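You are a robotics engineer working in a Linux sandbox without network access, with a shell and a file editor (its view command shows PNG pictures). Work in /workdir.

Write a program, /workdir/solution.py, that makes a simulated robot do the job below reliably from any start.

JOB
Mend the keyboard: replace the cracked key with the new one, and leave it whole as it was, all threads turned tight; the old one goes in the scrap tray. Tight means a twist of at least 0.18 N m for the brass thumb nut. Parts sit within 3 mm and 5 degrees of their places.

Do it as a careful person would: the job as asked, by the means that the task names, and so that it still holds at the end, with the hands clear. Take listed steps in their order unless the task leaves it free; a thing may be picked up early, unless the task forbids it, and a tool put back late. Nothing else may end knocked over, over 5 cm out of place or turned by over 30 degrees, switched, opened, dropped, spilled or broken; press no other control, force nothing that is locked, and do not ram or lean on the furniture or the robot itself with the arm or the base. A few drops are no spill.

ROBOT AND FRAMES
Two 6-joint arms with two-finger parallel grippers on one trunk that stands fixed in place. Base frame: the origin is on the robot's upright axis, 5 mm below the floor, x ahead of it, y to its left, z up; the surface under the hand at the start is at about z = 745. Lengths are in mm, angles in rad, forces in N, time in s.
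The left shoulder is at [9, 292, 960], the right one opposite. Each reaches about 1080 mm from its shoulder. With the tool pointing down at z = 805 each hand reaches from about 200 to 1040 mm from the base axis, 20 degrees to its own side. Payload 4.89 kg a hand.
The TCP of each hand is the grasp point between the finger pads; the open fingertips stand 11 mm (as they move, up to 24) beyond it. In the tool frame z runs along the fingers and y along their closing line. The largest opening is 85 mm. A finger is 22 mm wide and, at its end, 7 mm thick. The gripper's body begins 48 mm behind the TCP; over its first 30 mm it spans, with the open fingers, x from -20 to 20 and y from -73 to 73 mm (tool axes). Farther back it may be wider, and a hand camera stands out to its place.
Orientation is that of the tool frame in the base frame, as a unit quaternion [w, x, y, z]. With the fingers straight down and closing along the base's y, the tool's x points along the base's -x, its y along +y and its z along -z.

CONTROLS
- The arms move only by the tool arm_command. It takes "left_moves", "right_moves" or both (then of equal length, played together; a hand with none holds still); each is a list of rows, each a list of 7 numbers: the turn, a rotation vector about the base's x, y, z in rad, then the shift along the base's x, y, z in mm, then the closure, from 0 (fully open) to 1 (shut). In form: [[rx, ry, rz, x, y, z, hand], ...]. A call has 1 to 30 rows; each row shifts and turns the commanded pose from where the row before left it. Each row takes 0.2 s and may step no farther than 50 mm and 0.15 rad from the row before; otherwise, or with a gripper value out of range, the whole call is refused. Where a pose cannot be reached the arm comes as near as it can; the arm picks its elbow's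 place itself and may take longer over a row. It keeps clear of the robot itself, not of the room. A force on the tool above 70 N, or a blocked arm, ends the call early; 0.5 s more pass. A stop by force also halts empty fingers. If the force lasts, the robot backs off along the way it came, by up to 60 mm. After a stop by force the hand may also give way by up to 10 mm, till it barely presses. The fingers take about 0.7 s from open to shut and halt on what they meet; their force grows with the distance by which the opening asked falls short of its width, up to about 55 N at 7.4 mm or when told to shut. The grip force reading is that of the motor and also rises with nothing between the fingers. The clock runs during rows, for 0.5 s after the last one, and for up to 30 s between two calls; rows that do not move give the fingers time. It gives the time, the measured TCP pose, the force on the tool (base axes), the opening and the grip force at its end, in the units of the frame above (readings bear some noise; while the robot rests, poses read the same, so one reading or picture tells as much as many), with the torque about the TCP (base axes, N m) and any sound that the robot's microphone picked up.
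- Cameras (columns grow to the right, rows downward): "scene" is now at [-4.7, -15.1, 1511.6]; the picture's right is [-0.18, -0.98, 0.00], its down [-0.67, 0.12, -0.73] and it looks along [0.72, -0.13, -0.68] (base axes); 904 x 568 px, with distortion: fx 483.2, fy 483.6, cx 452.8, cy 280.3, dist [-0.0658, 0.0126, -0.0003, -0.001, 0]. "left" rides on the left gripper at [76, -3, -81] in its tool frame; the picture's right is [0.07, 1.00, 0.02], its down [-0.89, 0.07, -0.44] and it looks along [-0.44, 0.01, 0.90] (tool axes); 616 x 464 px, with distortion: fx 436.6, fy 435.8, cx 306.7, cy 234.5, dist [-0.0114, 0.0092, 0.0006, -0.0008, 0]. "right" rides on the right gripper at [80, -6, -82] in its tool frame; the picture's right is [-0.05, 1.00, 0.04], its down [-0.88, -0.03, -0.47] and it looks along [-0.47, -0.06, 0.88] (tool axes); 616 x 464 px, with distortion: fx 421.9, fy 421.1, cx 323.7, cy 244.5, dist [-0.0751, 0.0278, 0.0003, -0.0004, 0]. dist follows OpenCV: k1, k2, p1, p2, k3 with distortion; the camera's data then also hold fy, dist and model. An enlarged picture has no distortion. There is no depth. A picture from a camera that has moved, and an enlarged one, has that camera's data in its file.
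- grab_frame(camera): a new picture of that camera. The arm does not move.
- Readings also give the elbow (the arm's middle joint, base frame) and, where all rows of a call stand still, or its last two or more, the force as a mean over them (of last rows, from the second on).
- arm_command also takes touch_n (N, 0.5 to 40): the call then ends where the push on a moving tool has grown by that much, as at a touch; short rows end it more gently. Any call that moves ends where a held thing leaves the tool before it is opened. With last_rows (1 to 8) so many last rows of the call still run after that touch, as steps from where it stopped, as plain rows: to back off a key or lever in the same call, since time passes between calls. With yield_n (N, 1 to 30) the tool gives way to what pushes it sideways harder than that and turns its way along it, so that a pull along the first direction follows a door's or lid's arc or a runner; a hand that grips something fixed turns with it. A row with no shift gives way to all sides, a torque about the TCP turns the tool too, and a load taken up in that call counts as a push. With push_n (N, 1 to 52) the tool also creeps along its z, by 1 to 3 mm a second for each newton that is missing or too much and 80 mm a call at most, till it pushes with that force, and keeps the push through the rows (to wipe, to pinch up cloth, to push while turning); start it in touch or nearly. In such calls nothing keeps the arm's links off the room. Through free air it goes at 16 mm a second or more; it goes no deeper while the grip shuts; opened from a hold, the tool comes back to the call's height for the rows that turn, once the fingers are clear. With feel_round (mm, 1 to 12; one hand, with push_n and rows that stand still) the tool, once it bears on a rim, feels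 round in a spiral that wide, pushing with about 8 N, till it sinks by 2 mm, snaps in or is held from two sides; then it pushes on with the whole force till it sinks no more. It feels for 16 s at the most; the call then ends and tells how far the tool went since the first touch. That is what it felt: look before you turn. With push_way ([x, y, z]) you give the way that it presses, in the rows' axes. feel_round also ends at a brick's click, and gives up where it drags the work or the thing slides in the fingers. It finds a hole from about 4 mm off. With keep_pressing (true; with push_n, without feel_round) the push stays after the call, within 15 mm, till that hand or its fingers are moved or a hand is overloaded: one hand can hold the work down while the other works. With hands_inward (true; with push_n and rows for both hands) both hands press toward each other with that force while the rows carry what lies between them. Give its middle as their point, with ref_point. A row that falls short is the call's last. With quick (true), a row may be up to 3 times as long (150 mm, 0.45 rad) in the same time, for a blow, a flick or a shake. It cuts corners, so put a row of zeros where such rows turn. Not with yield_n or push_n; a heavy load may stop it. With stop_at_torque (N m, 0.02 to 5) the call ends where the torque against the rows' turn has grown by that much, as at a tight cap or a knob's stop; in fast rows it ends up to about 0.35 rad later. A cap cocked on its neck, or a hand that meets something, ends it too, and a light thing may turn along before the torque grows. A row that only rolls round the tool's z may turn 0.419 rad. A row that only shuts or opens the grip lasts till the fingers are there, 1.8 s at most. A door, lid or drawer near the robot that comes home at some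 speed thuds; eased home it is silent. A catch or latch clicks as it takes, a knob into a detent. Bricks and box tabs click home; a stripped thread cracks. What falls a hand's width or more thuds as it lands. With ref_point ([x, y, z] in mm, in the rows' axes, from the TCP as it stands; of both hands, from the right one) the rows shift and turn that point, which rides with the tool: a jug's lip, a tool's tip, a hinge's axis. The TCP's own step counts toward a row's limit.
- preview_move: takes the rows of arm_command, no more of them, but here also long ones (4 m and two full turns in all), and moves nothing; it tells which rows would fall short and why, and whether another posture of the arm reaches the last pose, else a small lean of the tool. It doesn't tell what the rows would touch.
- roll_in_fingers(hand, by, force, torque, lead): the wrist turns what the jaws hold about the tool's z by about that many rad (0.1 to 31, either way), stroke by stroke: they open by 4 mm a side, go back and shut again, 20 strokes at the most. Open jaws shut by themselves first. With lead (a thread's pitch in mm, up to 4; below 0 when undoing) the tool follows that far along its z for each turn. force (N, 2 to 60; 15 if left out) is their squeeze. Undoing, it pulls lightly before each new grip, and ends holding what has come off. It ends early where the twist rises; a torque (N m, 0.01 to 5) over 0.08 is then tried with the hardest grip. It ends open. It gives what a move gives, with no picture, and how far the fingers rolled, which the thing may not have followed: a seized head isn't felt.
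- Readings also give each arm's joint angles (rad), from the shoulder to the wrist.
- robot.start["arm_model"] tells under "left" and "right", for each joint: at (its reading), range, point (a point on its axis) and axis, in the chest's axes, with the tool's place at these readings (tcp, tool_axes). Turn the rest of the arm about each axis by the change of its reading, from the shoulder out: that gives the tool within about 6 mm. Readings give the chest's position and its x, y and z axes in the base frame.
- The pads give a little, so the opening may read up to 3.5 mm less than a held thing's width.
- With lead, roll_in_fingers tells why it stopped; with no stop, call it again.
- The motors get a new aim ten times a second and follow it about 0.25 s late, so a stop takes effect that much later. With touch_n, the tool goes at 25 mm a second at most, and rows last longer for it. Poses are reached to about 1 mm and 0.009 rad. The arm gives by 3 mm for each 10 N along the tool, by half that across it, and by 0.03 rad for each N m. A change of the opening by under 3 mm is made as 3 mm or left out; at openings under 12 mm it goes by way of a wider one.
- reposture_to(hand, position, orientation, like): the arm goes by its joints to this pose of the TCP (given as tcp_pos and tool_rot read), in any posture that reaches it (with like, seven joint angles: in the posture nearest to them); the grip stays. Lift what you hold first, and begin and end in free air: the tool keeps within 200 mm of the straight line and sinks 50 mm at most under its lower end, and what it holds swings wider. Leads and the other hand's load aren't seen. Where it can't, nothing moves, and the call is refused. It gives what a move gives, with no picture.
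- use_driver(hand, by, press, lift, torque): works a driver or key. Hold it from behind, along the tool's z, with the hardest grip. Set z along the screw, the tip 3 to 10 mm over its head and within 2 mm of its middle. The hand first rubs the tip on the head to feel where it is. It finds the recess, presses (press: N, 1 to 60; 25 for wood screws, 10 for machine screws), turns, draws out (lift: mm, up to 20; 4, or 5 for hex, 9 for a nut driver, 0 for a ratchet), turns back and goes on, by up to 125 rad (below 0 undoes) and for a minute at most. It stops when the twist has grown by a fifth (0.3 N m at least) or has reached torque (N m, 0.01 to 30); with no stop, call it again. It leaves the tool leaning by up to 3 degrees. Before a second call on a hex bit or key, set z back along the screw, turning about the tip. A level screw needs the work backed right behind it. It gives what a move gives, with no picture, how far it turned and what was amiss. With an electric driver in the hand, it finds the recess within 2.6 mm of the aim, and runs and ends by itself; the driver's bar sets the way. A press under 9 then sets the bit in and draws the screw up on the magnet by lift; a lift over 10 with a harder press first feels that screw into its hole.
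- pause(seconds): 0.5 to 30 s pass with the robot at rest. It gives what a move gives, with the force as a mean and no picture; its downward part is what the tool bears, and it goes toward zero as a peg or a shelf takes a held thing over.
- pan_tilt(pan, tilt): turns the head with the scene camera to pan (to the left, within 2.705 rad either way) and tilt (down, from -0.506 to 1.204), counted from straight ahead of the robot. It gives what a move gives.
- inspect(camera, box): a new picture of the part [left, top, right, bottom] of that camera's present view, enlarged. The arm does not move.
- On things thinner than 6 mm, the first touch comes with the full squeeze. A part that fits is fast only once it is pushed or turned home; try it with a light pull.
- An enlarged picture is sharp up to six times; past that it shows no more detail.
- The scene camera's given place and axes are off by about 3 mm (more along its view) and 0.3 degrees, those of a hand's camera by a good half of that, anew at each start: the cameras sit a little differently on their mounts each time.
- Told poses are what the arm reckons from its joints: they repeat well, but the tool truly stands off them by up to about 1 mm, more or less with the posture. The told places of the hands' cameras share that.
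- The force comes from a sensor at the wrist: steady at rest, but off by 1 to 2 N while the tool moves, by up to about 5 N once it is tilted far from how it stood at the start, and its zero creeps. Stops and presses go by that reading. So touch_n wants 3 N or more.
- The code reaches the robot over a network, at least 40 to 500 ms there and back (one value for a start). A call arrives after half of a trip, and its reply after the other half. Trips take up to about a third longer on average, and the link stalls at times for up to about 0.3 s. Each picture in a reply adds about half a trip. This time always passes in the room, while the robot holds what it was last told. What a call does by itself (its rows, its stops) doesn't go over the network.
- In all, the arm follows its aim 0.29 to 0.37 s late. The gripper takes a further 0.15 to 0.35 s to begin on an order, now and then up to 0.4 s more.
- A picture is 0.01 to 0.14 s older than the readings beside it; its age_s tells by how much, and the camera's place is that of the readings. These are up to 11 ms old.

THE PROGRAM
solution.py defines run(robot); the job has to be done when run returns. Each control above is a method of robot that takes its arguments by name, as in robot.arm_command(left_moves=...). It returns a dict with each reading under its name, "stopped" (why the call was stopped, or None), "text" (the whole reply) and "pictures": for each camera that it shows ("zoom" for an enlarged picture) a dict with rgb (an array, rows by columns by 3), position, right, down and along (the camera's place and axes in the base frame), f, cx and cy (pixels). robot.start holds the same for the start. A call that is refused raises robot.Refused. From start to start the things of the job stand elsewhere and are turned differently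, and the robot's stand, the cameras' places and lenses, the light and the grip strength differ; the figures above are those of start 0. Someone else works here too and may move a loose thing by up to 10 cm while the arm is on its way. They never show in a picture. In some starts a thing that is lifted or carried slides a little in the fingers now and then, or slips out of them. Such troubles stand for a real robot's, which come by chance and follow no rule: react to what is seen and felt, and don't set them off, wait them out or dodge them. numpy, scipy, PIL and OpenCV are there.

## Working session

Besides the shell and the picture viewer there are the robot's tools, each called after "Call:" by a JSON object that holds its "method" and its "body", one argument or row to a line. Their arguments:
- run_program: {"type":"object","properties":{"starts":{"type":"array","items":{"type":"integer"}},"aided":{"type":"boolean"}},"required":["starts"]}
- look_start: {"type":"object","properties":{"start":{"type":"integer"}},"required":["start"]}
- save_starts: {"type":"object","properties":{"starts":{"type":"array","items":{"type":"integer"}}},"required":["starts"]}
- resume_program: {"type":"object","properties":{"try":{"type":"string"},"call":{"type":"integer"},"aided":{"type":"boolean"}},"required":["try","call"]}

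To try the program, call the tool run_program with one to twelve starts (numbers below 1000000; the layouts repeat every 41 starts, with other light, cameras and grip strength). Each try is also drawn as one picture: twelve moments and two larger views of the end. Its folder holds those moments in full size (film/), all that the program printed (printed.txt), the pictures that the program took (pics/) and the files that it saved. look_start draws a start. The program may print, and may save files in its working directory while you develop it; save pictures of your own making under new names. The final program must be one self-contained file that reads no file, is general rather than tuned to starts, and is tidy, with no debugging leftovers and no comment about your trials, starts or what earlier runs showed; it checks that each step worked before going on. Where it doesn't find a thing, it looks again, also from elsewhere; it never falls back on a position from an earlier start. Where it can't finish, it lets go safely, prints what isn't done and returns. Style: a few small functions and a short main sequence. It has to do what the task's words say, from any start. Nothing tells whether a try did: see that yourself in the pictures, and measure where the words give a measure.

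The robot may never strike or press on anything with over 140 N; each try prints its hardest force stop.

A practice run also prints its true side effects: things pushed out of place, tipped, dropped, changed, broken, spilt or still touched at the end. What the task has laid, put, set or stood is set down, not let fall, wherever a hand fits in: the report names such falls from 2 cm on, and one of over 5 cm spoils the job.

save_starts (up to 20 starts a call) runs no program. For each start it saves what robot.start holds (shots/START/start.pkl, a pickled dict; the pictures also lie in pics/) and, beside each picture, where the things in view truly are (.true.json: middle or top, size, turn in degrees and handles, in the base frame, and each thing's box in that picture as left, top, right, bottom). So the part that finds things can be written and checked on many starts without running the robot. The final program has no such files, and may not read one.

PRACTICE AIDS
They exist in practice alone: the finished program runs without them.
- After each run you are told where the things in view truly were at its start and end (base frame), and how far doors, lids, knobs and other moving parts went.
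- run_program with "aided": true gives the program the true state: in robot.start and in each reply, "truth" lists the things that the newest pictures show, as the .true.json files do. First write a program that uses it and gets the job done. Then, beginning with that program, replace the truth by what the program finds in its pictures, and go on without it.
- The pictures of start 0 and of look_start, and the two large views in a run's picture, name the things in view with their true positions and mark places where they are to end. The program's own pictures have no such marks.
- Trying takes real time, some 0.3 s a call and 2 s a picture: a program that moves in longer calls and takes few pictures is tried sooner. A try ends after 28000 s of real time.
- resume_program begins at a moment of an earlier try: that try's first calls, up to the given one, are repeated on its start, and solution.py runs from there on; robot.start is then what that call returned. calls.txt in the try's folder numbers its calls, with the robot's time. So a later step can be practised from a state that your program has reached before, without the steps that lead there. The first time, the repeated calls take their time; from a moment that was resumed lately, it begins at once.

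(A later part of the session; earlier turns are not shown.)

View /tmp/a.png

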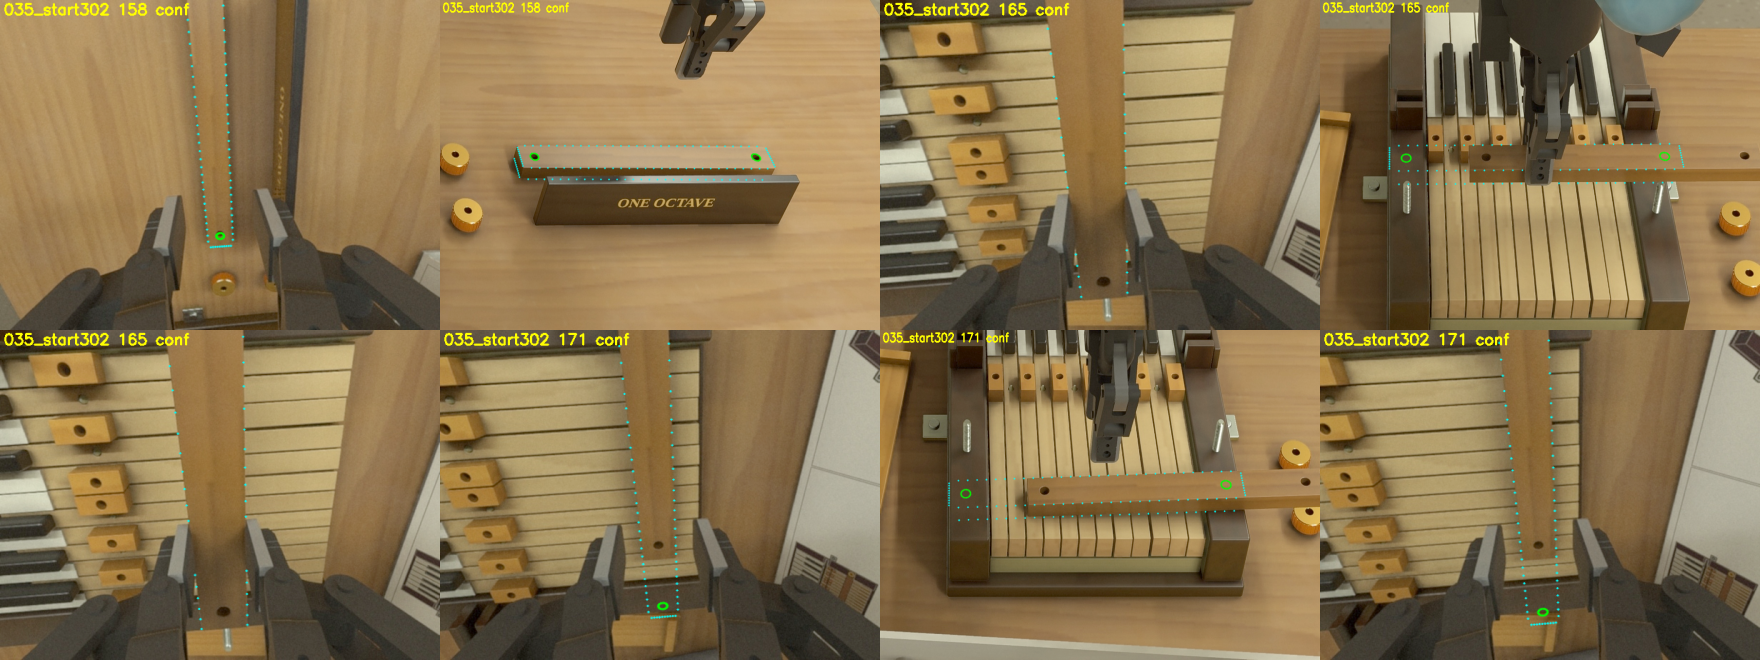

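Call:
{"method": "run_program", "body": {
  "starts": [300,410,412,413,415,416,417,418,419,420],
  "aided": true
}}

```text
start 300: the program ran to its end; ended at 1193 s after 244 calls; force stops 0; side effects: none; picture: runs/036_start300/film.png
truly, at the start (base frame, mm): c piano key middle [610.0, 246.0, 780.0], turned -79.0 degrees; c sharp piano key middle [637.0, 242.0, 780.0], turned -79.0 degrees; new key middle [645.0, -17.0, 762.0], turned 107.0 degrees; d sharp piano key middle [642.0, 215.0, 780.0], turned -79.0 degrees; e piano key middle [619.0, 201.0, 780.0], turned -79.0 degrees; f piano key middle [624.0, 178.0, 780.0], turned -79.0 degrees; f sharp piano key middle [650.0, 175.0, 780.0], turned -79.0 degrees; g piano key middle [628.0, 155.0, 780.0], turned -79.0 degrees; g sharp piano key middle [655.0, 149.0, 780.0], turned -79.0 degrees; a piano key middle [633.0, 132.0, 780.0], turned -79.0 degrees; a sharp piano key middle [660.0, 122.0, 780.0], turned -79.0 degrees; b piano key middle [637.0, 109.0, 780.0], turned -79.0 degrees; key stop rail middle [697.0, 192.0, 794.0], turned -79.0 degrees; name board middle [606.0, 174.0, 811.0], turned -79.0 degrees; brass thumb nut middle [678.0, 289.0, 807.0], turned -79.0 degrees; brass thumb nut middle [716.0, 95.0, 807.0], turned -79.0 degrees
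truly, at the end (base frame, mm): c piano key middle [610.0, 246.0, 780.0], turned -79.0 degrees; c sharp piano key middle [637.0, 242.0, 780.0], turned -79.0 degrees; new key middle [614.0, 224.0, 780.0], turned -79.0 degrees; d sharp piano key middle [642.0, 215.0, 780.0], turned -79.0 degrees; e piano key middle [619.0, 201.0, 780.0], turned -79.0 degrees; f piano key middle [624.0, 178.0, 780.0], turned -79.0 degrees; f sharp piano key middle [650.0, 175.0, 780.0], turned -79.0 degrees; g piano key middle [628.0, 155.0, 780.0], turned -79.0 degrees; g sharp piano key middle [655.0, 149.0, 780.0], turned -79.0 degrees; a piano key middle [633.0, 132.0, 780.0], turned -79.0 degrees; a sharp piano key middle [660.0, 122.0, 780.0], turned -79.0 degrees; b piano key middle [637.0, 109.0, 780.0], turned -79.0 degrees; key stop rail middle [697.0, 192.0, 794.0], turned -79.0 degrees; name board middle [605.0, 175.0, 811.0], turned -79.0 degrees; brass thumb nut middle [678.0, 289.0, 807.0], turned 134.0 degrees; brass thumb nut middle [716.0, 95.0, 807.0], turned -45.0 degrees
The keyboard is mended.

start 410: the program ran to its end; ended at 1266 s after 238 calls; force stops 0; side effects: none; picture: runs/036_start410/film.png
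truly, at the start (base frame, mm): c piano key middle [821.0, -355.0, 792.0], turned 81.0 degrees; c sharp piano key middle [796.0, -341.0, 792.0], turned 81.0 degrees; new key middle [811.0, -120.0, 760.0], turned 84.0 degrees; d sharp piano key middle [801.0, -312.0, 792.0], turned 81.0 degrees; e piano key middle [828.0, -307.0, 792.0], turned 81.0 degrees; f piano key middle [832.0, -283.0, 792.0], turned 81.0 degrees; f sharp piano key middle [807.0, -270.0, 792.0], turned 81.0 degrees; g piano key middle [836.0, -259.0, 792.0], turned 81.0 degrees; g sharp piano key middle [811.0, -242.0, 792.0], turned 81.0 degrees; a piano key middle [840.0, -234.0, 792.0], turned 81.0 degrees; a sharp piano key middle [816.0, -215.0, 792.0], turned 81.0 degrees; b piano key middle [843.0, -210.0, 792.0], turned 81.0 degrees; key stop rail middle [754.0, -271.0, 807.0], turned 81.0 degrees; name board middle [851.0, -286.0, 824.0], turned 81.0 degrees; brass thumb nut middle [739.0, -373.0, 821.0], turned 81.0 degrees; brass thumb nut middle [770.0, -168.0, 821.0], turned 81.0 degrees
truly, at the end (base frame, mm): c piano key middle [821.0, -355.0, 792.0], turned 81.0 degrees; c sharp piano key middle [796.0, -341.0, 792.0], turned 81.0 degrees; new key middle [824.0, -331.0, 792.0], turned 81.0 degrees; d sharp piano key middle [801.0, -312.0, 792.0], turned 81.0 degrees; e piano key middle [828.0, -307.0, 792.0], turned 81.0 degrees; f piano key middle [832.0, -283.0, 792.0], turned 81.0 degrees; f sharp piano key middle [807.0, -270.0, 792.0], turned 81.0 degrees; g piano key middle [836.0, -259.0, 792.0], turned 81.0 degrees; g sharp piano key middle [811.0, -242.0, 792.0], turned 81.0 degrees; a piano key middle [840.0, -234.0, 792.0], turned 81.0 degrees; a sharp piano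 key middle [816.0, -215.0, 792.0], turned 81.0 degrees; b piano key middle [843.0, -210.0, 792.0], turned 81.0 degrees; key stop rail middle [755.0, -271.0, 807.0], turned 81.0 degrees; name board middle [852.0, -285.0, 824.0], turned 81.0 degrees; brass thumb nut middle [739.0, -373.0, 821.0], turned -95.0 degrees; brass thumb nut middle [770.0, -168.0, 821.0], turned 72.0 degrees
The keyboard is mended.

start 412: the program ran to its end; ended at 1374 s after 246 calls; force stops 0; side effects: none; picture: runs/036_start412/film.png
truly, at the start (base frame, mm): c piano key middle [488.0, 159.0, 792.0], turned -79.0 degrees; c sharp piano key middle [517.0, 154.0, 792.0], turned -79.0 degrees; new key middle [540.0, -94.0, 759.0], turned 103.0 degrees; d sharp piano key middle [522.0, 124.0, 792.0], turned -79.0 degrees; e piano key middle [497.0, 109.0, 792.0], turned -79.0 degrees; f piano key middle [502.0, 85.0, 792.0], turned -79.0 degrees; f sharp piano key middle [530.0, 81.0, 792.0], turned -79.0 degrees; g piano key middle [506.0, 60.0, 792.0], turned -79.0 degrees; g sharp piano key middle [536.0, 52.0, 792.0], turned -79.0 degrees; a piano key middle [511.0, 35.0, 792.0], turned -79.0 degrees; a sharp piano key middle [541.0, 24.0, 792.0], turned -79.0 degrees; b piano key middle [515.0, 10.0, 792.0], turned -79.0 degrees; key stop rail middle [581.0, 99.0, 808.0], turned -79.0 degrees; name board middle [482.0, 81.0, 825.0], turned -79.0 degrees; brass thumb nut middle [562.0, 205.0, 822.0], turned -79.0 degrees; brass thumb nut middle [601.0, -6.0, 822.0], turned -79.0 degrees
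truly, at the end (base frame, mm): c piano key middle [488.0, 159.0, 792.0], turned -79.0 degrees; c sharp piano key middle [517.0, 154.0, 792.0], turned -79.0 degrees; new key middle [492.0, 134.0, 792.0], turned -80.0 degrees; d sharp piano key middle [522.0, 124.0, 792.0], turned -79.0 degrees; e piano key middle [497.0, 109.0, 792.0], turned -79.0 degrees; f piano key middle [502.0, 85.0, 792.0], turned -79.0 degrees; f sharp piano key middle [530.0, 81.0, 792.0], turned -79.0 degrees; g piano key middle [506.0, 60.0, 792.0], turned -79.0 degrees; g sharp piano key middle [536.0, 52.0, 792.0], turned -79.0 degrees; a piano key middle [511.0, 35.0, 792.0], turned -79.0 degrees; a sharp piano key middle [541.0, 24.0, 792.0], turned -79.0 degrees; b piano key middle [515.0, 10.0, 792.0], turned -79.0 degrees; key stop rail middle [581.0, 98.0, 808.0], turned -79.0 degrees; name board middle [482.0, 81.0, 825.0], turned -79.0 degrees; brass thumb nut middle [562.0, 205.0, 822.0], turned 42.0 degrees; brass thumb nut middle [601.0, -6.0, 822.0], turned -145.0 degrees
The keyboard is mended.

start 413: the program ran to its end; ended at 1323 s after 252 calls; force stops 0; side effects: none; picture: runs/036_start413/film.png
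truly, at the start (base frame, mm): c piano key middle [795.0, -196.0, 790.0], turned 96.0 degrees; c sharp piano key middle [766.0, -189.0, 790.0], turned 96.0 degrees; new key middle [720.0, 69.0, 766.0], turned 109.0 degrees; d sharp piano key middle [763.0, -159.0, 790.0], turned 96.0 degrees; e piano key middle [789.0, -146.0, 790.0], turned 96.0 degrees; f piano key middle [787.0, -120.0, 790.0], turned 96.0 degrees; f sharp piano key middle [758.0, -115.0, 790.0], turned 96.0 degrees; g piano key middle [784.0, -95.0, 790.0], turned 96.0 degrees; g sharp piano key middle [755.0, -86.0, 790.0], turned 96.0 degrees; a piano key middle [781.0, -70.0, 790.0], turned 96.0 degrees; a sharp piano key middle [751.0, -57.0, 790.0], turned 96.0 degrees; b piano key middle [778.0, -45.0, 790.0], turned 96.0 degrees; key stop rail middle [705.0, -130.0, 806.0], turned 96.0 degrees; name board middle [806.0, -118.0, 824.0], turned 96.0 degrees; brass thumb nut middle [718.0, -237.0, 820.0], turned 96.0 degrees; brass thumb nut middle [693.0, -22.0, 820.0], turned 96.0 degrees
truly, at the end (base frame, mm): c piano key middle [795.0, -196.0, 790.0], turned 96.0 degrees; c sharp piano key middle [766.0, -189.0, 790.0], turned 96.0 degrees; new key middle [793.0, -170.0, 790.0], turned 97.0 degrees; d sharp piano key middle [763.0, -159.0, 790.0], turned 96.0 degrees; e piano key middle [789.0, -146.0, 790.0], turned 96.0 degrees; f piano key middle [787.0, -120.0, 790.0], turned 96.0 degrees; f sharp piano key middle [758.0, -115.0, 790.0], turned 96.0 degrees; g piano key middle [784.0, -95.0, 790.0], turned 96.0 degrees; g sharp piano key middle [755.0, -86.0, 790.0], turned 96.0 degrees; a piano key middle [781.0, -70.0, 790.0], turned 96.0 degrees; a sharp piano key middle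 [751.0, -57.0, 790.0], turned 96.0 degrees; b piano key middle [778.0, -45.0, 790.0], turned 96.0 degrees; key stop rail middle [706.0, -130.0, 806.0], turned 97.0 degrees; name board middle [807.0, -119.0, 824.0], turned 96.0 degrees; brass thumb nut middle [718.0, -237.0, 820.0], turned 56.0 degrees; brass thumb nut middle [693.0, -22.0, 820.0], turned 38.0 degrees
The keyboard is mended.

start 415: the program ran to its end; ended at 1351 s after 280 calls; force stops 0; side effects: none; picture: runs/036_start415/film.png
truly, at the start (base frame, mm): c piano key middle [562.0, 151.0, 784.0], turned -77.0 degrees; c sharp piano key middle [590.0, 148.0, 785.0], turned -77.0 degrees; new key middle [607.0, -84.0, 753.0], turned -84.0 degrees; d sharp piano key middle [596.0, 120.0, 785.0], turned -77.0 degrees; e piano key middle [572.0, 104.0, 784.0], turned -77.0 degrees; f piano key middle [578.0, 81.0, 784.0], turned -77.0 degrees; f sharp piano key middle [605.0, 78.0, 785.0], turned -77.0 degrees; g piano key middle [583.0, 58.0, 784.0], turned -77.0 degrees; g sharp piano key middle [611.0, 52.0, 785.0], turned -77.0 degrees; a piano key middle [588.0, 34.0, 784.0], turned -77.0 degrees; a sharp piano key middle [617.0, 25.0, 785.0], turned -77.0 degrees; b piano key middle [593.0, 11.0, 784.0], turned -77.0 degrees; key stop rail middle [653.0, 98.0, 799.0], turned -77.0 degrees; name board middle [559.0, 77.0, 816.0], turned -77.0 degrees; brass thumb nut middle [631.0, 198.0, 813.0], turned -77.0 degrees; brass thumb nut middle [676.0, -2.0, 813.0], turned -77.0 degrees
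truly, at the end (base frame, mm): c piano key middle [562.0, 151.0, 784.0], turned -77.0 degrees; c sharp piano key middle [590.0, 148.0, 785.0], turned -77.0 degrees; new key middle [567.0, 128.0, 784.0], turned -78.0 degrees; d sharp piano key middle [596.0, 120.0, 785.0], turned -77.0 degrees; e piano key middle [572.0, 104.0, 784.0], turned -77.0 degrees; f piano key middle [578.0, 81.0, 784.0], turned -77.0 degrees; f sharp piano key middle [605.0, 78.0, 785.0], turned -77.0 degrees; g piano key middle [583.0, 58.0, 784.0], turned -77.0 degrees; g sharp piano key middle [611.0, 52.0, 785.0], turned -77.0 degrees; a piano key middle [588.0, 34.0, 784.0], turned -77.0 degrees; a sharp piano key middle [617.0, 25.0, 785.0], turned -77.0 degrees; b piano key middle [593.0, 11.0, 784.0], turned -77.0 degrees; key stop rail middle [653.0, 98.0, 799.0], turned -77.0 degrees; name board middle [559.0, 77.0, 816.0], turned -77.0 degrees; brass thumb nut middle [631.0, 198.0, 813.0], turned -122.0 degrees; brass thumb nut middle [676.0, -2.0, 813.0], turned -139.0 degrees
The keyboard is mended.

start 416: the program ran to its end; ended at 1144 s after 240 calls; force stops 0; side effects: none; picture: runs/036_start416/film.png
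truly, at the start (base frame, mm): c piano key middle [656.0, 99.0, 781.0], turned -92.0 degrees; c sharp piano key middle [680.0, 90.0, 781.0], turned -92.0 degrees; new key middle [602.0, -125.0, 753.0], turned -91.0 degrees; d sharp piano key middle [679.0, 63.0, 781.0], turned -92.0 degrees; e piano key middle [655.0, 55.0, 781.0], turned -92.0 degrees; f piano key middle [654.0, 33.0, 781.0], turned -92.0 degrees; f sharp piano key middle [678.0, 25.0, 781.0], turned -92.0 degrees; g piano key middle [653.0, 11.0, 781.0], turned -92.0 degrees; g sharp piano key middle [677.0, 0.0, 781.0], turned -92.0 degrees; a piano key middle [653.0, -11.0, 781.0], turned -92.0 degrees; a sharp piano key middle [676.0, -25.0, 781.0], turned -92.0 degrees; b piano key middle [652.0, -33.0, 781.0], turned -92.0 degrees; key stop rail middle [725.0, 31.0, 795.0], turned -92.0 degrees; name board middle [637.0, 34.0, 810.0], turned -92.0 degrees; brass thumb nut middle [728.0, 125.0, 807.0], turned -92.0 degrees; brass thumb nut middle [722.0, -62.0, 807.0], turned -92.0 degrees
truly, at the end (base frame, mm): c piano key middle [656.0, 99.0, 781.0], turned -92.0 degrees; c sharp piano key middle [680.0, 90.0, 781.0], turned -92.0 degrees; new key middle [655.0, 78.0, 781.0], turned -92.0 degrees; d sharp piano key middle [679.0, 63.0, 781.0], turned -92.0 degrees; e piano key middle [655.0, 55.0, 781.0], turned -92.0 degrees; f piano key middle [654.0, 33.0, 781.0], turned -92.0 degrees; f sharp piano key middle [678.0, 25.0, 781.0], turned -92.0 degrees; g piano key middle [653.0, 11.0, 781.0], turned -92.0 degrees; g sharp piano key middle [677.0, 0.0, 781.0], turned -92.0 degrees; a piano key middle [653.0, -11.0, 781.0], turned -92.0 degrees; a sharp piano key middle [676.0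, -25.0, 781.0], turned -92.0 degrees; b piano key middle [652.0, -33.0, 781.0], turned -92.0 degrees; key stop rail middle [724.0, 31.0, 795.0], turned -92.0 degrees; name board middle [637.0, 34.0, 810.0], turned -92.0 degrees; brass thumb nut middle [728.0, 125.0, 807.0], turned -65.0 degrees; brass thumb nut middle [722.0, -62.0, 807.0], turned -80.0 degrees
The keyboard is mended.

start 417: the program ran to its end; ended at 1291 s after 290 calls; force stops 0; side effects: none; picture: runs/036_start417/film.png
truly, at the start (base frame, mm): c piano key middle [739.0, -126.0, 779.0], turned -125.0 degrees; c sharp piano key middle [754.0, -148.0, 780.0], turned -125.0 degrees; new key middle [651.0, -374.0, 759.0], turned -136.0 degrees; d sharp piano key middle [738.0, -170.0, 780.0], turned -125.0 degrees; e piano key middle [713.0, -163.0, 779.0], turned -125.0 degrees; f piano key middle [700.0, -182.0, 779.0], turned -125.0 degrees; f sharp piano key middle [716.0, -203.0, 780.0], turned -125.0 degrees; g piano key middle [688.0, -200.0, 779.0], turned -125.0 degrees; g sharp piano key middle [702.0, -224.0, 780.0], turned -125.0 degrees; a piano key middle [675.0, -219.0, 779.0], turned -125.0 degrees; a sharp piano key middle [687.0, -245.0, 780.0], turned -125.0 degrees; b piano key middle [662.0, -238.0, 779.0], turned -125.0 degrees; key stop rail middle [760.0, -223.0, 794.0], turned -125.0 degrees; name board middle [686.0, -172.0, 810.0], turned -125.0 degrees; brass thumb nut middle [814.0, -144.0, 806.0], turned -125.0 degrees; brass thumb nut middle [706.0, -302.0, 806.0], turned -125.0 degrees
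truly, at the end (base frame, mm): c piano key middle [738.0, -127.0, 779.0], turned -125.0 degrees; c sharp piano key middle [754.0, -148.0, 780.0], turned -124.0 degrees; new key middle [726.0, -145.0, 779.0], turned -125.0 degrees; d sharp piano key middle [739.0, -170.0, 780.0], turned -125.0 degrees; e piano key middle [713.0, -164.0, 779.0], turned -125.0 degrees; f piano key middle [700.0, -182.0, 779.0], turned -125.0 degrees; f sharp piano key middle [717.0, -203.0, 780.0], turned -125.0 degrees; g piano key middle [688.0, -200.0, 779.0], turned -125.0 degrees; g sharp piano key middle [702.0, -224.0, 780.0], turned -125.0 degrees; a piano key middle [674.0, -219.0, 779.0], turned -124.0 degrees; a sharp piano key middle [687.0, -245.0, 780.0], turned -125.0 degrees; b piano key middle [662.0, -238.0, 779.0], turned -125.0 degrees; key stop rail middle [759.0, -223.0, 794.0], turned -125.0 degrees; name board middle [686.0, -172.0, 810.0], turned -125.0 degrees; brass thumb nut middle [814.0, -144.0, 806.0], turned 145.0 degrees; brass thumb nut middle [706.0, -302.0, 806.0], turned 143.0 degrees
The keyboard is mended.

start 418: the program ran to its end; ended at 1483 s after 300 calls; force stops 0; side effects: none; picture: runs/036_start418/film.png
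truly, at the start (base frame, mm): c piano key middle [635.0, 215.0, 791.0], turned -102.0 degrees; c sharp piano key middle [657.0, 201.0, 792.0], turned -102.0 degrees; new key middle [690.0, -31.0, 774.0], turned 69.0 degrees; d sharp piano key middle [651.0, 175.0, 792.0], turned -102.0 degrees; e piano key middle [625.0, 171.0, 791.0], turned -102.0 degrees; f piano key middle [621.0, 149.0, 791.0], turned -102.0 degrees; f sharp piano key middle [643.0, 136.0, 792.0], turned -102.0 degrees; g piano key middle [616.0, 127.0, 791.0], turned -102.0 degrees; g sharp piano key middle [638.0, 111.0, 792.0], turned -102.0 degrees; a piano key middle [612.0, 105.0, 791.0], turned -102.0 degrees; a sharp piano key middle [633.0, 86.0, 792.0], turned -102.0 degrees; b piano key middle [607.0, 84.0, 791.0], turned -102.0 degrees; key stop rail middle [692.0, 134.0, 806.0], turned -102.0 degrees; name board middle [604.0, 153.0, 821.0], turned -102.0 degrees; brass thumb nut middle [711.0, 228.0, 818.0], turned -102.0 degrees; brass thumb nut middle [672.0, 41.0, 818.0], turned -102.0 degrees
truly, at the end (base frame, mm): c piano key middle [635.0, 215.0, 791.0], turned -102.0 degrees; c sharp piano key middle [657.0, 201.0, 792.0], turned -102.0 degrees; new key middle [630.0, 193.0, 791.0], turned -102.0 degrees; d sharp piano key middle [651.0, 175.0, 792.0], turned -102.0 degrees; e piano key middle [625.0, 171.0, 791.0], turned -102.0 degrees; f piano key middle [621.0, 149.0, 791.0], turned -102.0 degrees; f sharp piano key middle [643.0, 136.0, 792.0], turned -102.0 degrees; g piano key middle [616.0, 127.0, 791.0], turned -102.0 degrees; g sharp piano key middle [638.0, 111.0, 792.0], turned -102.0 degrees; a piano key middle [612.0, 105.0, 791.0], turned -102.0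 degrees; a sharp piano key middle [633.0, 86.0, 792.0], turned -102.0 degrees; b piano key middle [607.0, 84.0, 791.0], turned -102.0 degrees; key stop rail middle [691.0, 135.0, 806.0], turned -102.0 degrees; name board middle [603.0, 152.0, 821.0], turned -102.0 degrees; brass thumb nut middle [711.0, 228.0, 818.0], turned 136.0 degrees; brass thumb nut middle [672.0, 41.0, 818.0], turned 125.0 degrees
The keyboard is mended.

start 419: the program ran to its end; ended at 1590 s after 287 calls; force stops 0; side effects: none; picture: runs/036_start419/film.png
truly, at the start (base frame, mm): c piano key middle [787.0, -243.0, 788.0], turned 80.0 degrees; c sharp piano key middle [762.0, -228.0, 789.0], turned 80.0 degrees; new key middle [693.0, 49.0, 769.0], turned -101.0 degrees; d sharp piano key middle [767.0, -198.0, 789.0], turned 80.0 degrees; e piano key middle [796.0, -193.0, 788.0], turned 80.0 degrees; f piano key middle [800.0, -168.0, 788.0], turned 80.0 degrees; f sharp piano key middle [775.0, -154.0, 789.0], turned 80.0 degrees; g piano key middle [805.0, -143.0, 788.0], turned 80.0 degrees; g sharp piano key middle [780.0, -126.0, 789.0], turned 80.0 degrees; a piano key middle [809.0, -118.0, 788.0], turned 80.0 degrees; a sharp piano key middle [784.0, -97.0, 789.0], turned 80.0 degrees; b piano key middle [813.0, -93.0, 788.0], turned 80.0 degrees; key stop rail middle [720.0, -154.0, 805.0], turned 80.0 degrees; name board middle [820.0, -171.0, 822.0], turned 80.0 degrees; brass thumb nut middle [701.0, -261.0, 819.0], turned 80.0 degrees; brass thumb nut middle [738.0, -47.0, 819.0], turned 80.0 degrees
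truly, at the end (base frame, mm): c piano key middle [787.0, -243.0, 788.0], turned 80.0 degrees; c sharp piano key middle [762.0, -228.0, 789.0], turned 80.0 degrees; new key middle [791.0, -219.0, 788.0], turned 80.0 degrees; d sharp piano key middle [767.0, -198.0, 789.0], turned 80.0 degrees; e piano key middle [796.0, -193.0, 788.0], turned 80.0 degrees; f piano key middle [800.0, -168.0, 788.0], turned 80.0 degrees; f sharp piano key middle [775.0, -154.0, 789.0], turned 80.0 degrees; g piano key middle [805.0, -143.0, 788.0], turned 80.0 degrees; g sharp piano key middle [780.0, -126.0, 789.0], turned 80.0 degrees; a piano key middle [809.0, -118.0, 788.0], turned 80.0 degrees; a sharp piano key middle [784.0, -97.0, 789.0], turned 80.0 degrees; b piano key middle [813.0, -93.0, 788.0], turned 80.0 degrees; key stop rail middle [720.0, -154.0, 805.0], turned 80.0 degrees; name board middle [820.0, -171.0, 822.0], turned 80.0 degrees; brass thumb nut middle [701.0, -261.0, 819.0], turned -131.0 degrees; brass thumb nut middle [738.0, -47.0, 819.0], turned -112.0 degrees
The keyboard is mended.

start 420: the program ran to its end; ended at 1428 s after 288 calls; force stops 0; side effects: none; picture: runs/036_start420/film.png
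truly, at the start (base frame, mm): c piano key middle [521.0, 245.0, 784.0], turned -92.0 degrees; c sharp piano key middle [546.0, 235.0, 784.0], turned -92.0 degrees; new key middle [504.0, -47.0, 766.0], turned -94.0 degrees; d sharp piano key middle [545.0, 208.0, 784.0], turned -92.0 degrees; e piano key middle [519.0, 200.0, 784.0], turned -92.0 degrees; f piano key middle [518.0, 177.0, 784.0], turned -92.0 degrees; f sharp piano key middle [543.0, 168.0, 784.0], turned -92.0 degrees; g piano key middle [518.0, 154.0, 784.0], turned -92.0 degrees; g sharp piano key middle [542.0, 142.0, 784.0], turned -92.0 degrees; a piano key middle [517.0, 132.0, 784.0], turned -92.0 degrees; a sharp piano key middle [541.0, 116.0, 784.0], turned -92.0 degrees; b piano key middle [516.0, 109.0, 784.0], turned -92.0 degrees; key stop rail middle [592.0, 174.0, 798.0], turned -92.0 degrees; name board middle [501.0, 178.0, 814.0], turned -92.0 degrees; brass thumb nut middle [595.0, 271.0, 811.0], turned -92.0 degrees; brass thumb nut middle [588.0, 78.0, 811.0], turned -92.0 degrees
truly, at the end (base frame, mm): c piano key middle [521.0, 245.0, 784.0], turned -92.0 degrees; c sharp piano key middle [546.0, 235.0, 784.0], turned -92.0 degrees; new key middle [520.0, 223.0, 784.0], turned -92.0 degrees; d sharp piano key middle [545.0, 208.0, 784.0], turned -92.0 degrees; e piano key middle [519.0, 200.0, 784.0], turned -92.0 degrees; f piano key middle [518.0, 177.0, 784.0], turned -92.0 degrees; f sharp piano key middle [543.0, 168.0, 784.0], turned -92.0 degrees; g piano key middle [518.0, 154.0, 784.0], turned -92.0 degrees; g sharp piano key middle [542.0, 142.0, 784.0], turned -92.0 degrees; a piano key middle [517.0, 132.0, 784.0], turned -92.0 degrees; a sharp piano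 key middle [541.0, 116.0, 784.0], turned -92.0 degrees; b piano key middle [516.0, 109.0, 784.0], turned -92.0 degrees; key stop rail middle [591.0, 175.0, 798.0], turned -92.0 degrees; name board middle [500.0, 177.0, 814.0], turned -92.0 degrees; brass thumb nut middle [595.0, 271.0, 811.0], turned -87.0 degrees; brass thumb nut middle [588.0, 78.0, 811.0], turned -92.0 degrees
The keyboard is mended.
```

```bash
cd /workdir && ls runs | tail -15 && grep TROUBLE runs/036_*/log.txt | head -50; cat build.sh; cat dev/ends.py
```

```text
035_start302
035_start303
035_start62
035_start63
035_start65
036_start300
036_start410
036_start412
036_start413
036_start415
036_start416
036_start417
036_start418
036_start419
036_start420
runs/036_start413/log.txt: 174   819 !! TROUBLE the fingers missed the thumb nut
runs/036_start415/log.txt: 146   721 !! TROUBLE the fingers missed the new key
runs/036_start417/log.txt: 162   703 !! TROUBLE the new key is not where it was
runs/036_start418/log.txt: 250  1192 !! TROUBLE the fingers missed the thumb nut
runs/036_start419/log.txt:  63   451 !! TROUBLE the thumb nut is stuck
runs/036_start419/log.txt: 194  1008 !! TROUBLE the fingers met something over the stop rail
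runs/036_start420/log.txt: 218  1090 !! TROUBLE the fingers missed the thumb nut
#!/bin/bash
cd /workdir
if [ "$1" = final ]; then cat src/*.py | grep -v '#dev$' > solution.py; else cat src/*.py dev/spy.py $1 > solution.py; fi
python3 -c "import solution" && wc -l solution.py
import sys,glob
from PIL import Image,ImageDraw
ims=[]
for r in sys.argv[1:]:
    im=Image.open(sorted(glob.glob(r+'/film/*.png'))[-1]).convert('RGB')
    ImageDraw.Draw(im).text((5,5),r,fill=(255,255,0)); ims.append(im)
w,h=ims[0].size
out=Image.new('RGB',(2*w,h*((len(ims)+1)//2)))
for i,im in enumerate(ims): out.paste(im,(i%2*w,i//2*h))
out.save('/tmp/a.png'); print(out.size)
```

```bash
cd /workdir && sed -n 50,90p runs/036_start419/log.txt | cut -c1-260; echo ......; grep -n "met something" runs/036_start419/log.txt
```

```text
  80   497 look [ 0.   0.  -0.7  0.7  0.3 -0.4] [-0.6  0.4  0. ]
  80   497 confirm 2 thumb nut 0.840 moved [ 5.4  2.6 -0.1 -1.3  1.1 -0.3] ERR [ 0.1 -0.2  0.2] tilt 0
  80   497 == bring thumb nut right lean [-0. -0.  0.] to [-228.4  -68.5  -49.8]
  81   500 travel right [738.8 -47.8 881.7] lift 0 miss [ 2.2  1.8 -2.4  0.6 -0.2  0.6] None
  83   500 look [ 0.   0.   3.1  0.  -0.3  0.1] [-0.1 -0.6  0. ]
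  83   500 confirm 2 thumb nut 0.620 moved [ 0.   0.  -0.   0.3  0.4  0.7] ERR [-0.4 -0.5  0.7] tilt 0
  87   509 lower -0.100 [0.6 1.5 1.1] 34.600
  88   581 roll None [738.1, -47.3, 840.7] 38.800 {'fingers rolled': -15.708}
  89   647 roll None [738.0, -47.6, 843.0] 38.800 {'fingers rolled': -12.566}
  90   714 roll None [738.3, -47.2, 845.5] 38.800 {'fingers rolled': -12.566}
  91   763 roll it has come off its thread and is still held [739.2, -47.2, 851.3] 25.800 {'fingers rolled': -9.425}
  92   764 grip thumb nut 25.800 26.102
  95   775 travel right [ 750.1 -391.2  865.6] lift 0 miss [-1.8  2.2 -0.5  0.2 -0.9  0.2] None
  96   781 lower 11.200 [-0.1  1.   2.2] 25.800
 100   786 look [ 0.   0.  -0.7  0.2  0.2 -0.1] [-0.1  0.2 -0. ]
 100   786 confirm 2 thumb nut 0.820 moved [ 5.  -1.  -0.  -0.9 -2.  -0.1] ERR [-0.3 -0.9  0.4] tilt 0
 100   786 == bring stop rail right lean [ 0. -0.  0.] to [-437.8  -38.1  -52. ]
 101   791 travel right [ 720.7 -154.6  881.7] lift 0 miss [-3.9  4.6 -5.  -0.2  0.5 -0. ] None
 103   791 look [ 0.   0.   0.9  0.8 -0.4 -0.5] [-0.9 -0.1 -0. ]
 103   791 confirm 2 stop rail 0.560 moved [ 0.   0.  -0.3  1.1  0.9  0.2] ERR [0.6 0.  0.1] tilt 0
 105   797 lower 0.500 [1.  0.5 1.6] 33.800
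 106   799 grip stop rail 25.800 26.102
 108   808 travel right [ 685.1 -592.6  865.1] lift 0 miss [-0.   0.   0.8  1.7  0.2 -0.2] None
 109   815 lower 10.500 [0.4 1.3 1.5] 25.800
 113   820 look [ 0.  0.  0.  0.  0. -0.] [ 0. -0.  0.]
 113   820 confirm 2 stop rail 0.630 moved [15.9 -2.2  4.1 -1.7 -0.3  0.6] ERR [-0.1 -1.   1. ] tilt 0
 114   824 travel right [ 429.9 -470.1 1200.1] lift 0 miss [-2.   0.  -4.  -0.1  0.8 -0.2] None
 116   824 spotted scrap tray 1 face 0 [351.7 -57.8 -37.8] -1.524 0.51 no truth
 116   824 spotted scrap tray 1 face 0 [-488.6   37.5  -35. ] 0.003 0.35 no truth
 117   829 travel left [853.  215.9 996. ] lift 0 miss [ 0.4 -4.5 -0.6 -0.7  0.4  0.2] None
 119   833 travel left [799.4 187.3 996. ] lift 0 miss [-2.1 -1.9  4.9 -0.5 -0.7  0.5] None
 121   837 travel left [843.8 145.8 996. ] lift 0 miss [-1.3 -1.5 -1.3  0.2  0.6  0.8] None
 122   837 spotted scrap tray 3 face 0 [350.7 -60.8 -36.2] -1.521 0.79 no truth
 122   837 == bring cracked key right lean [ 0. -0.  0.] to [38.1 48.9 26.1]
 123   844 travel left [ 429.9  469.9 1200.1] lift 0 miss [ 2.  -2.   2.   0.1  0.   0. ] None
 124   848 travel right [ 768.4 -214.4  881.7] lift 0 miss [ 2.  -0.2  3.7 -0.3 -0.3 -0. ] None
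 127   850 look [ 0.   0.   0.3  0.1 -0.  -0.1] [0.  0.1 0. ]
 127   850 confirm 2 cracked key 0.700 moved [ 0.   0.   0.2  0.   0.1 -0.2] no truth
 128   855 lower 1.100 [-0.1  1.   1.2] 18.200
 129   857 grip cracked key 14.100 13.921
 131   864 travel right [ 676.4 -123.2  885.8] lift 0 miss [ 3.9 -4.6 -0.7 -0.6 -0.5  0.4] None
......
137: 194  1008 !! TROUBLE the fingers met something over the stop rail
```

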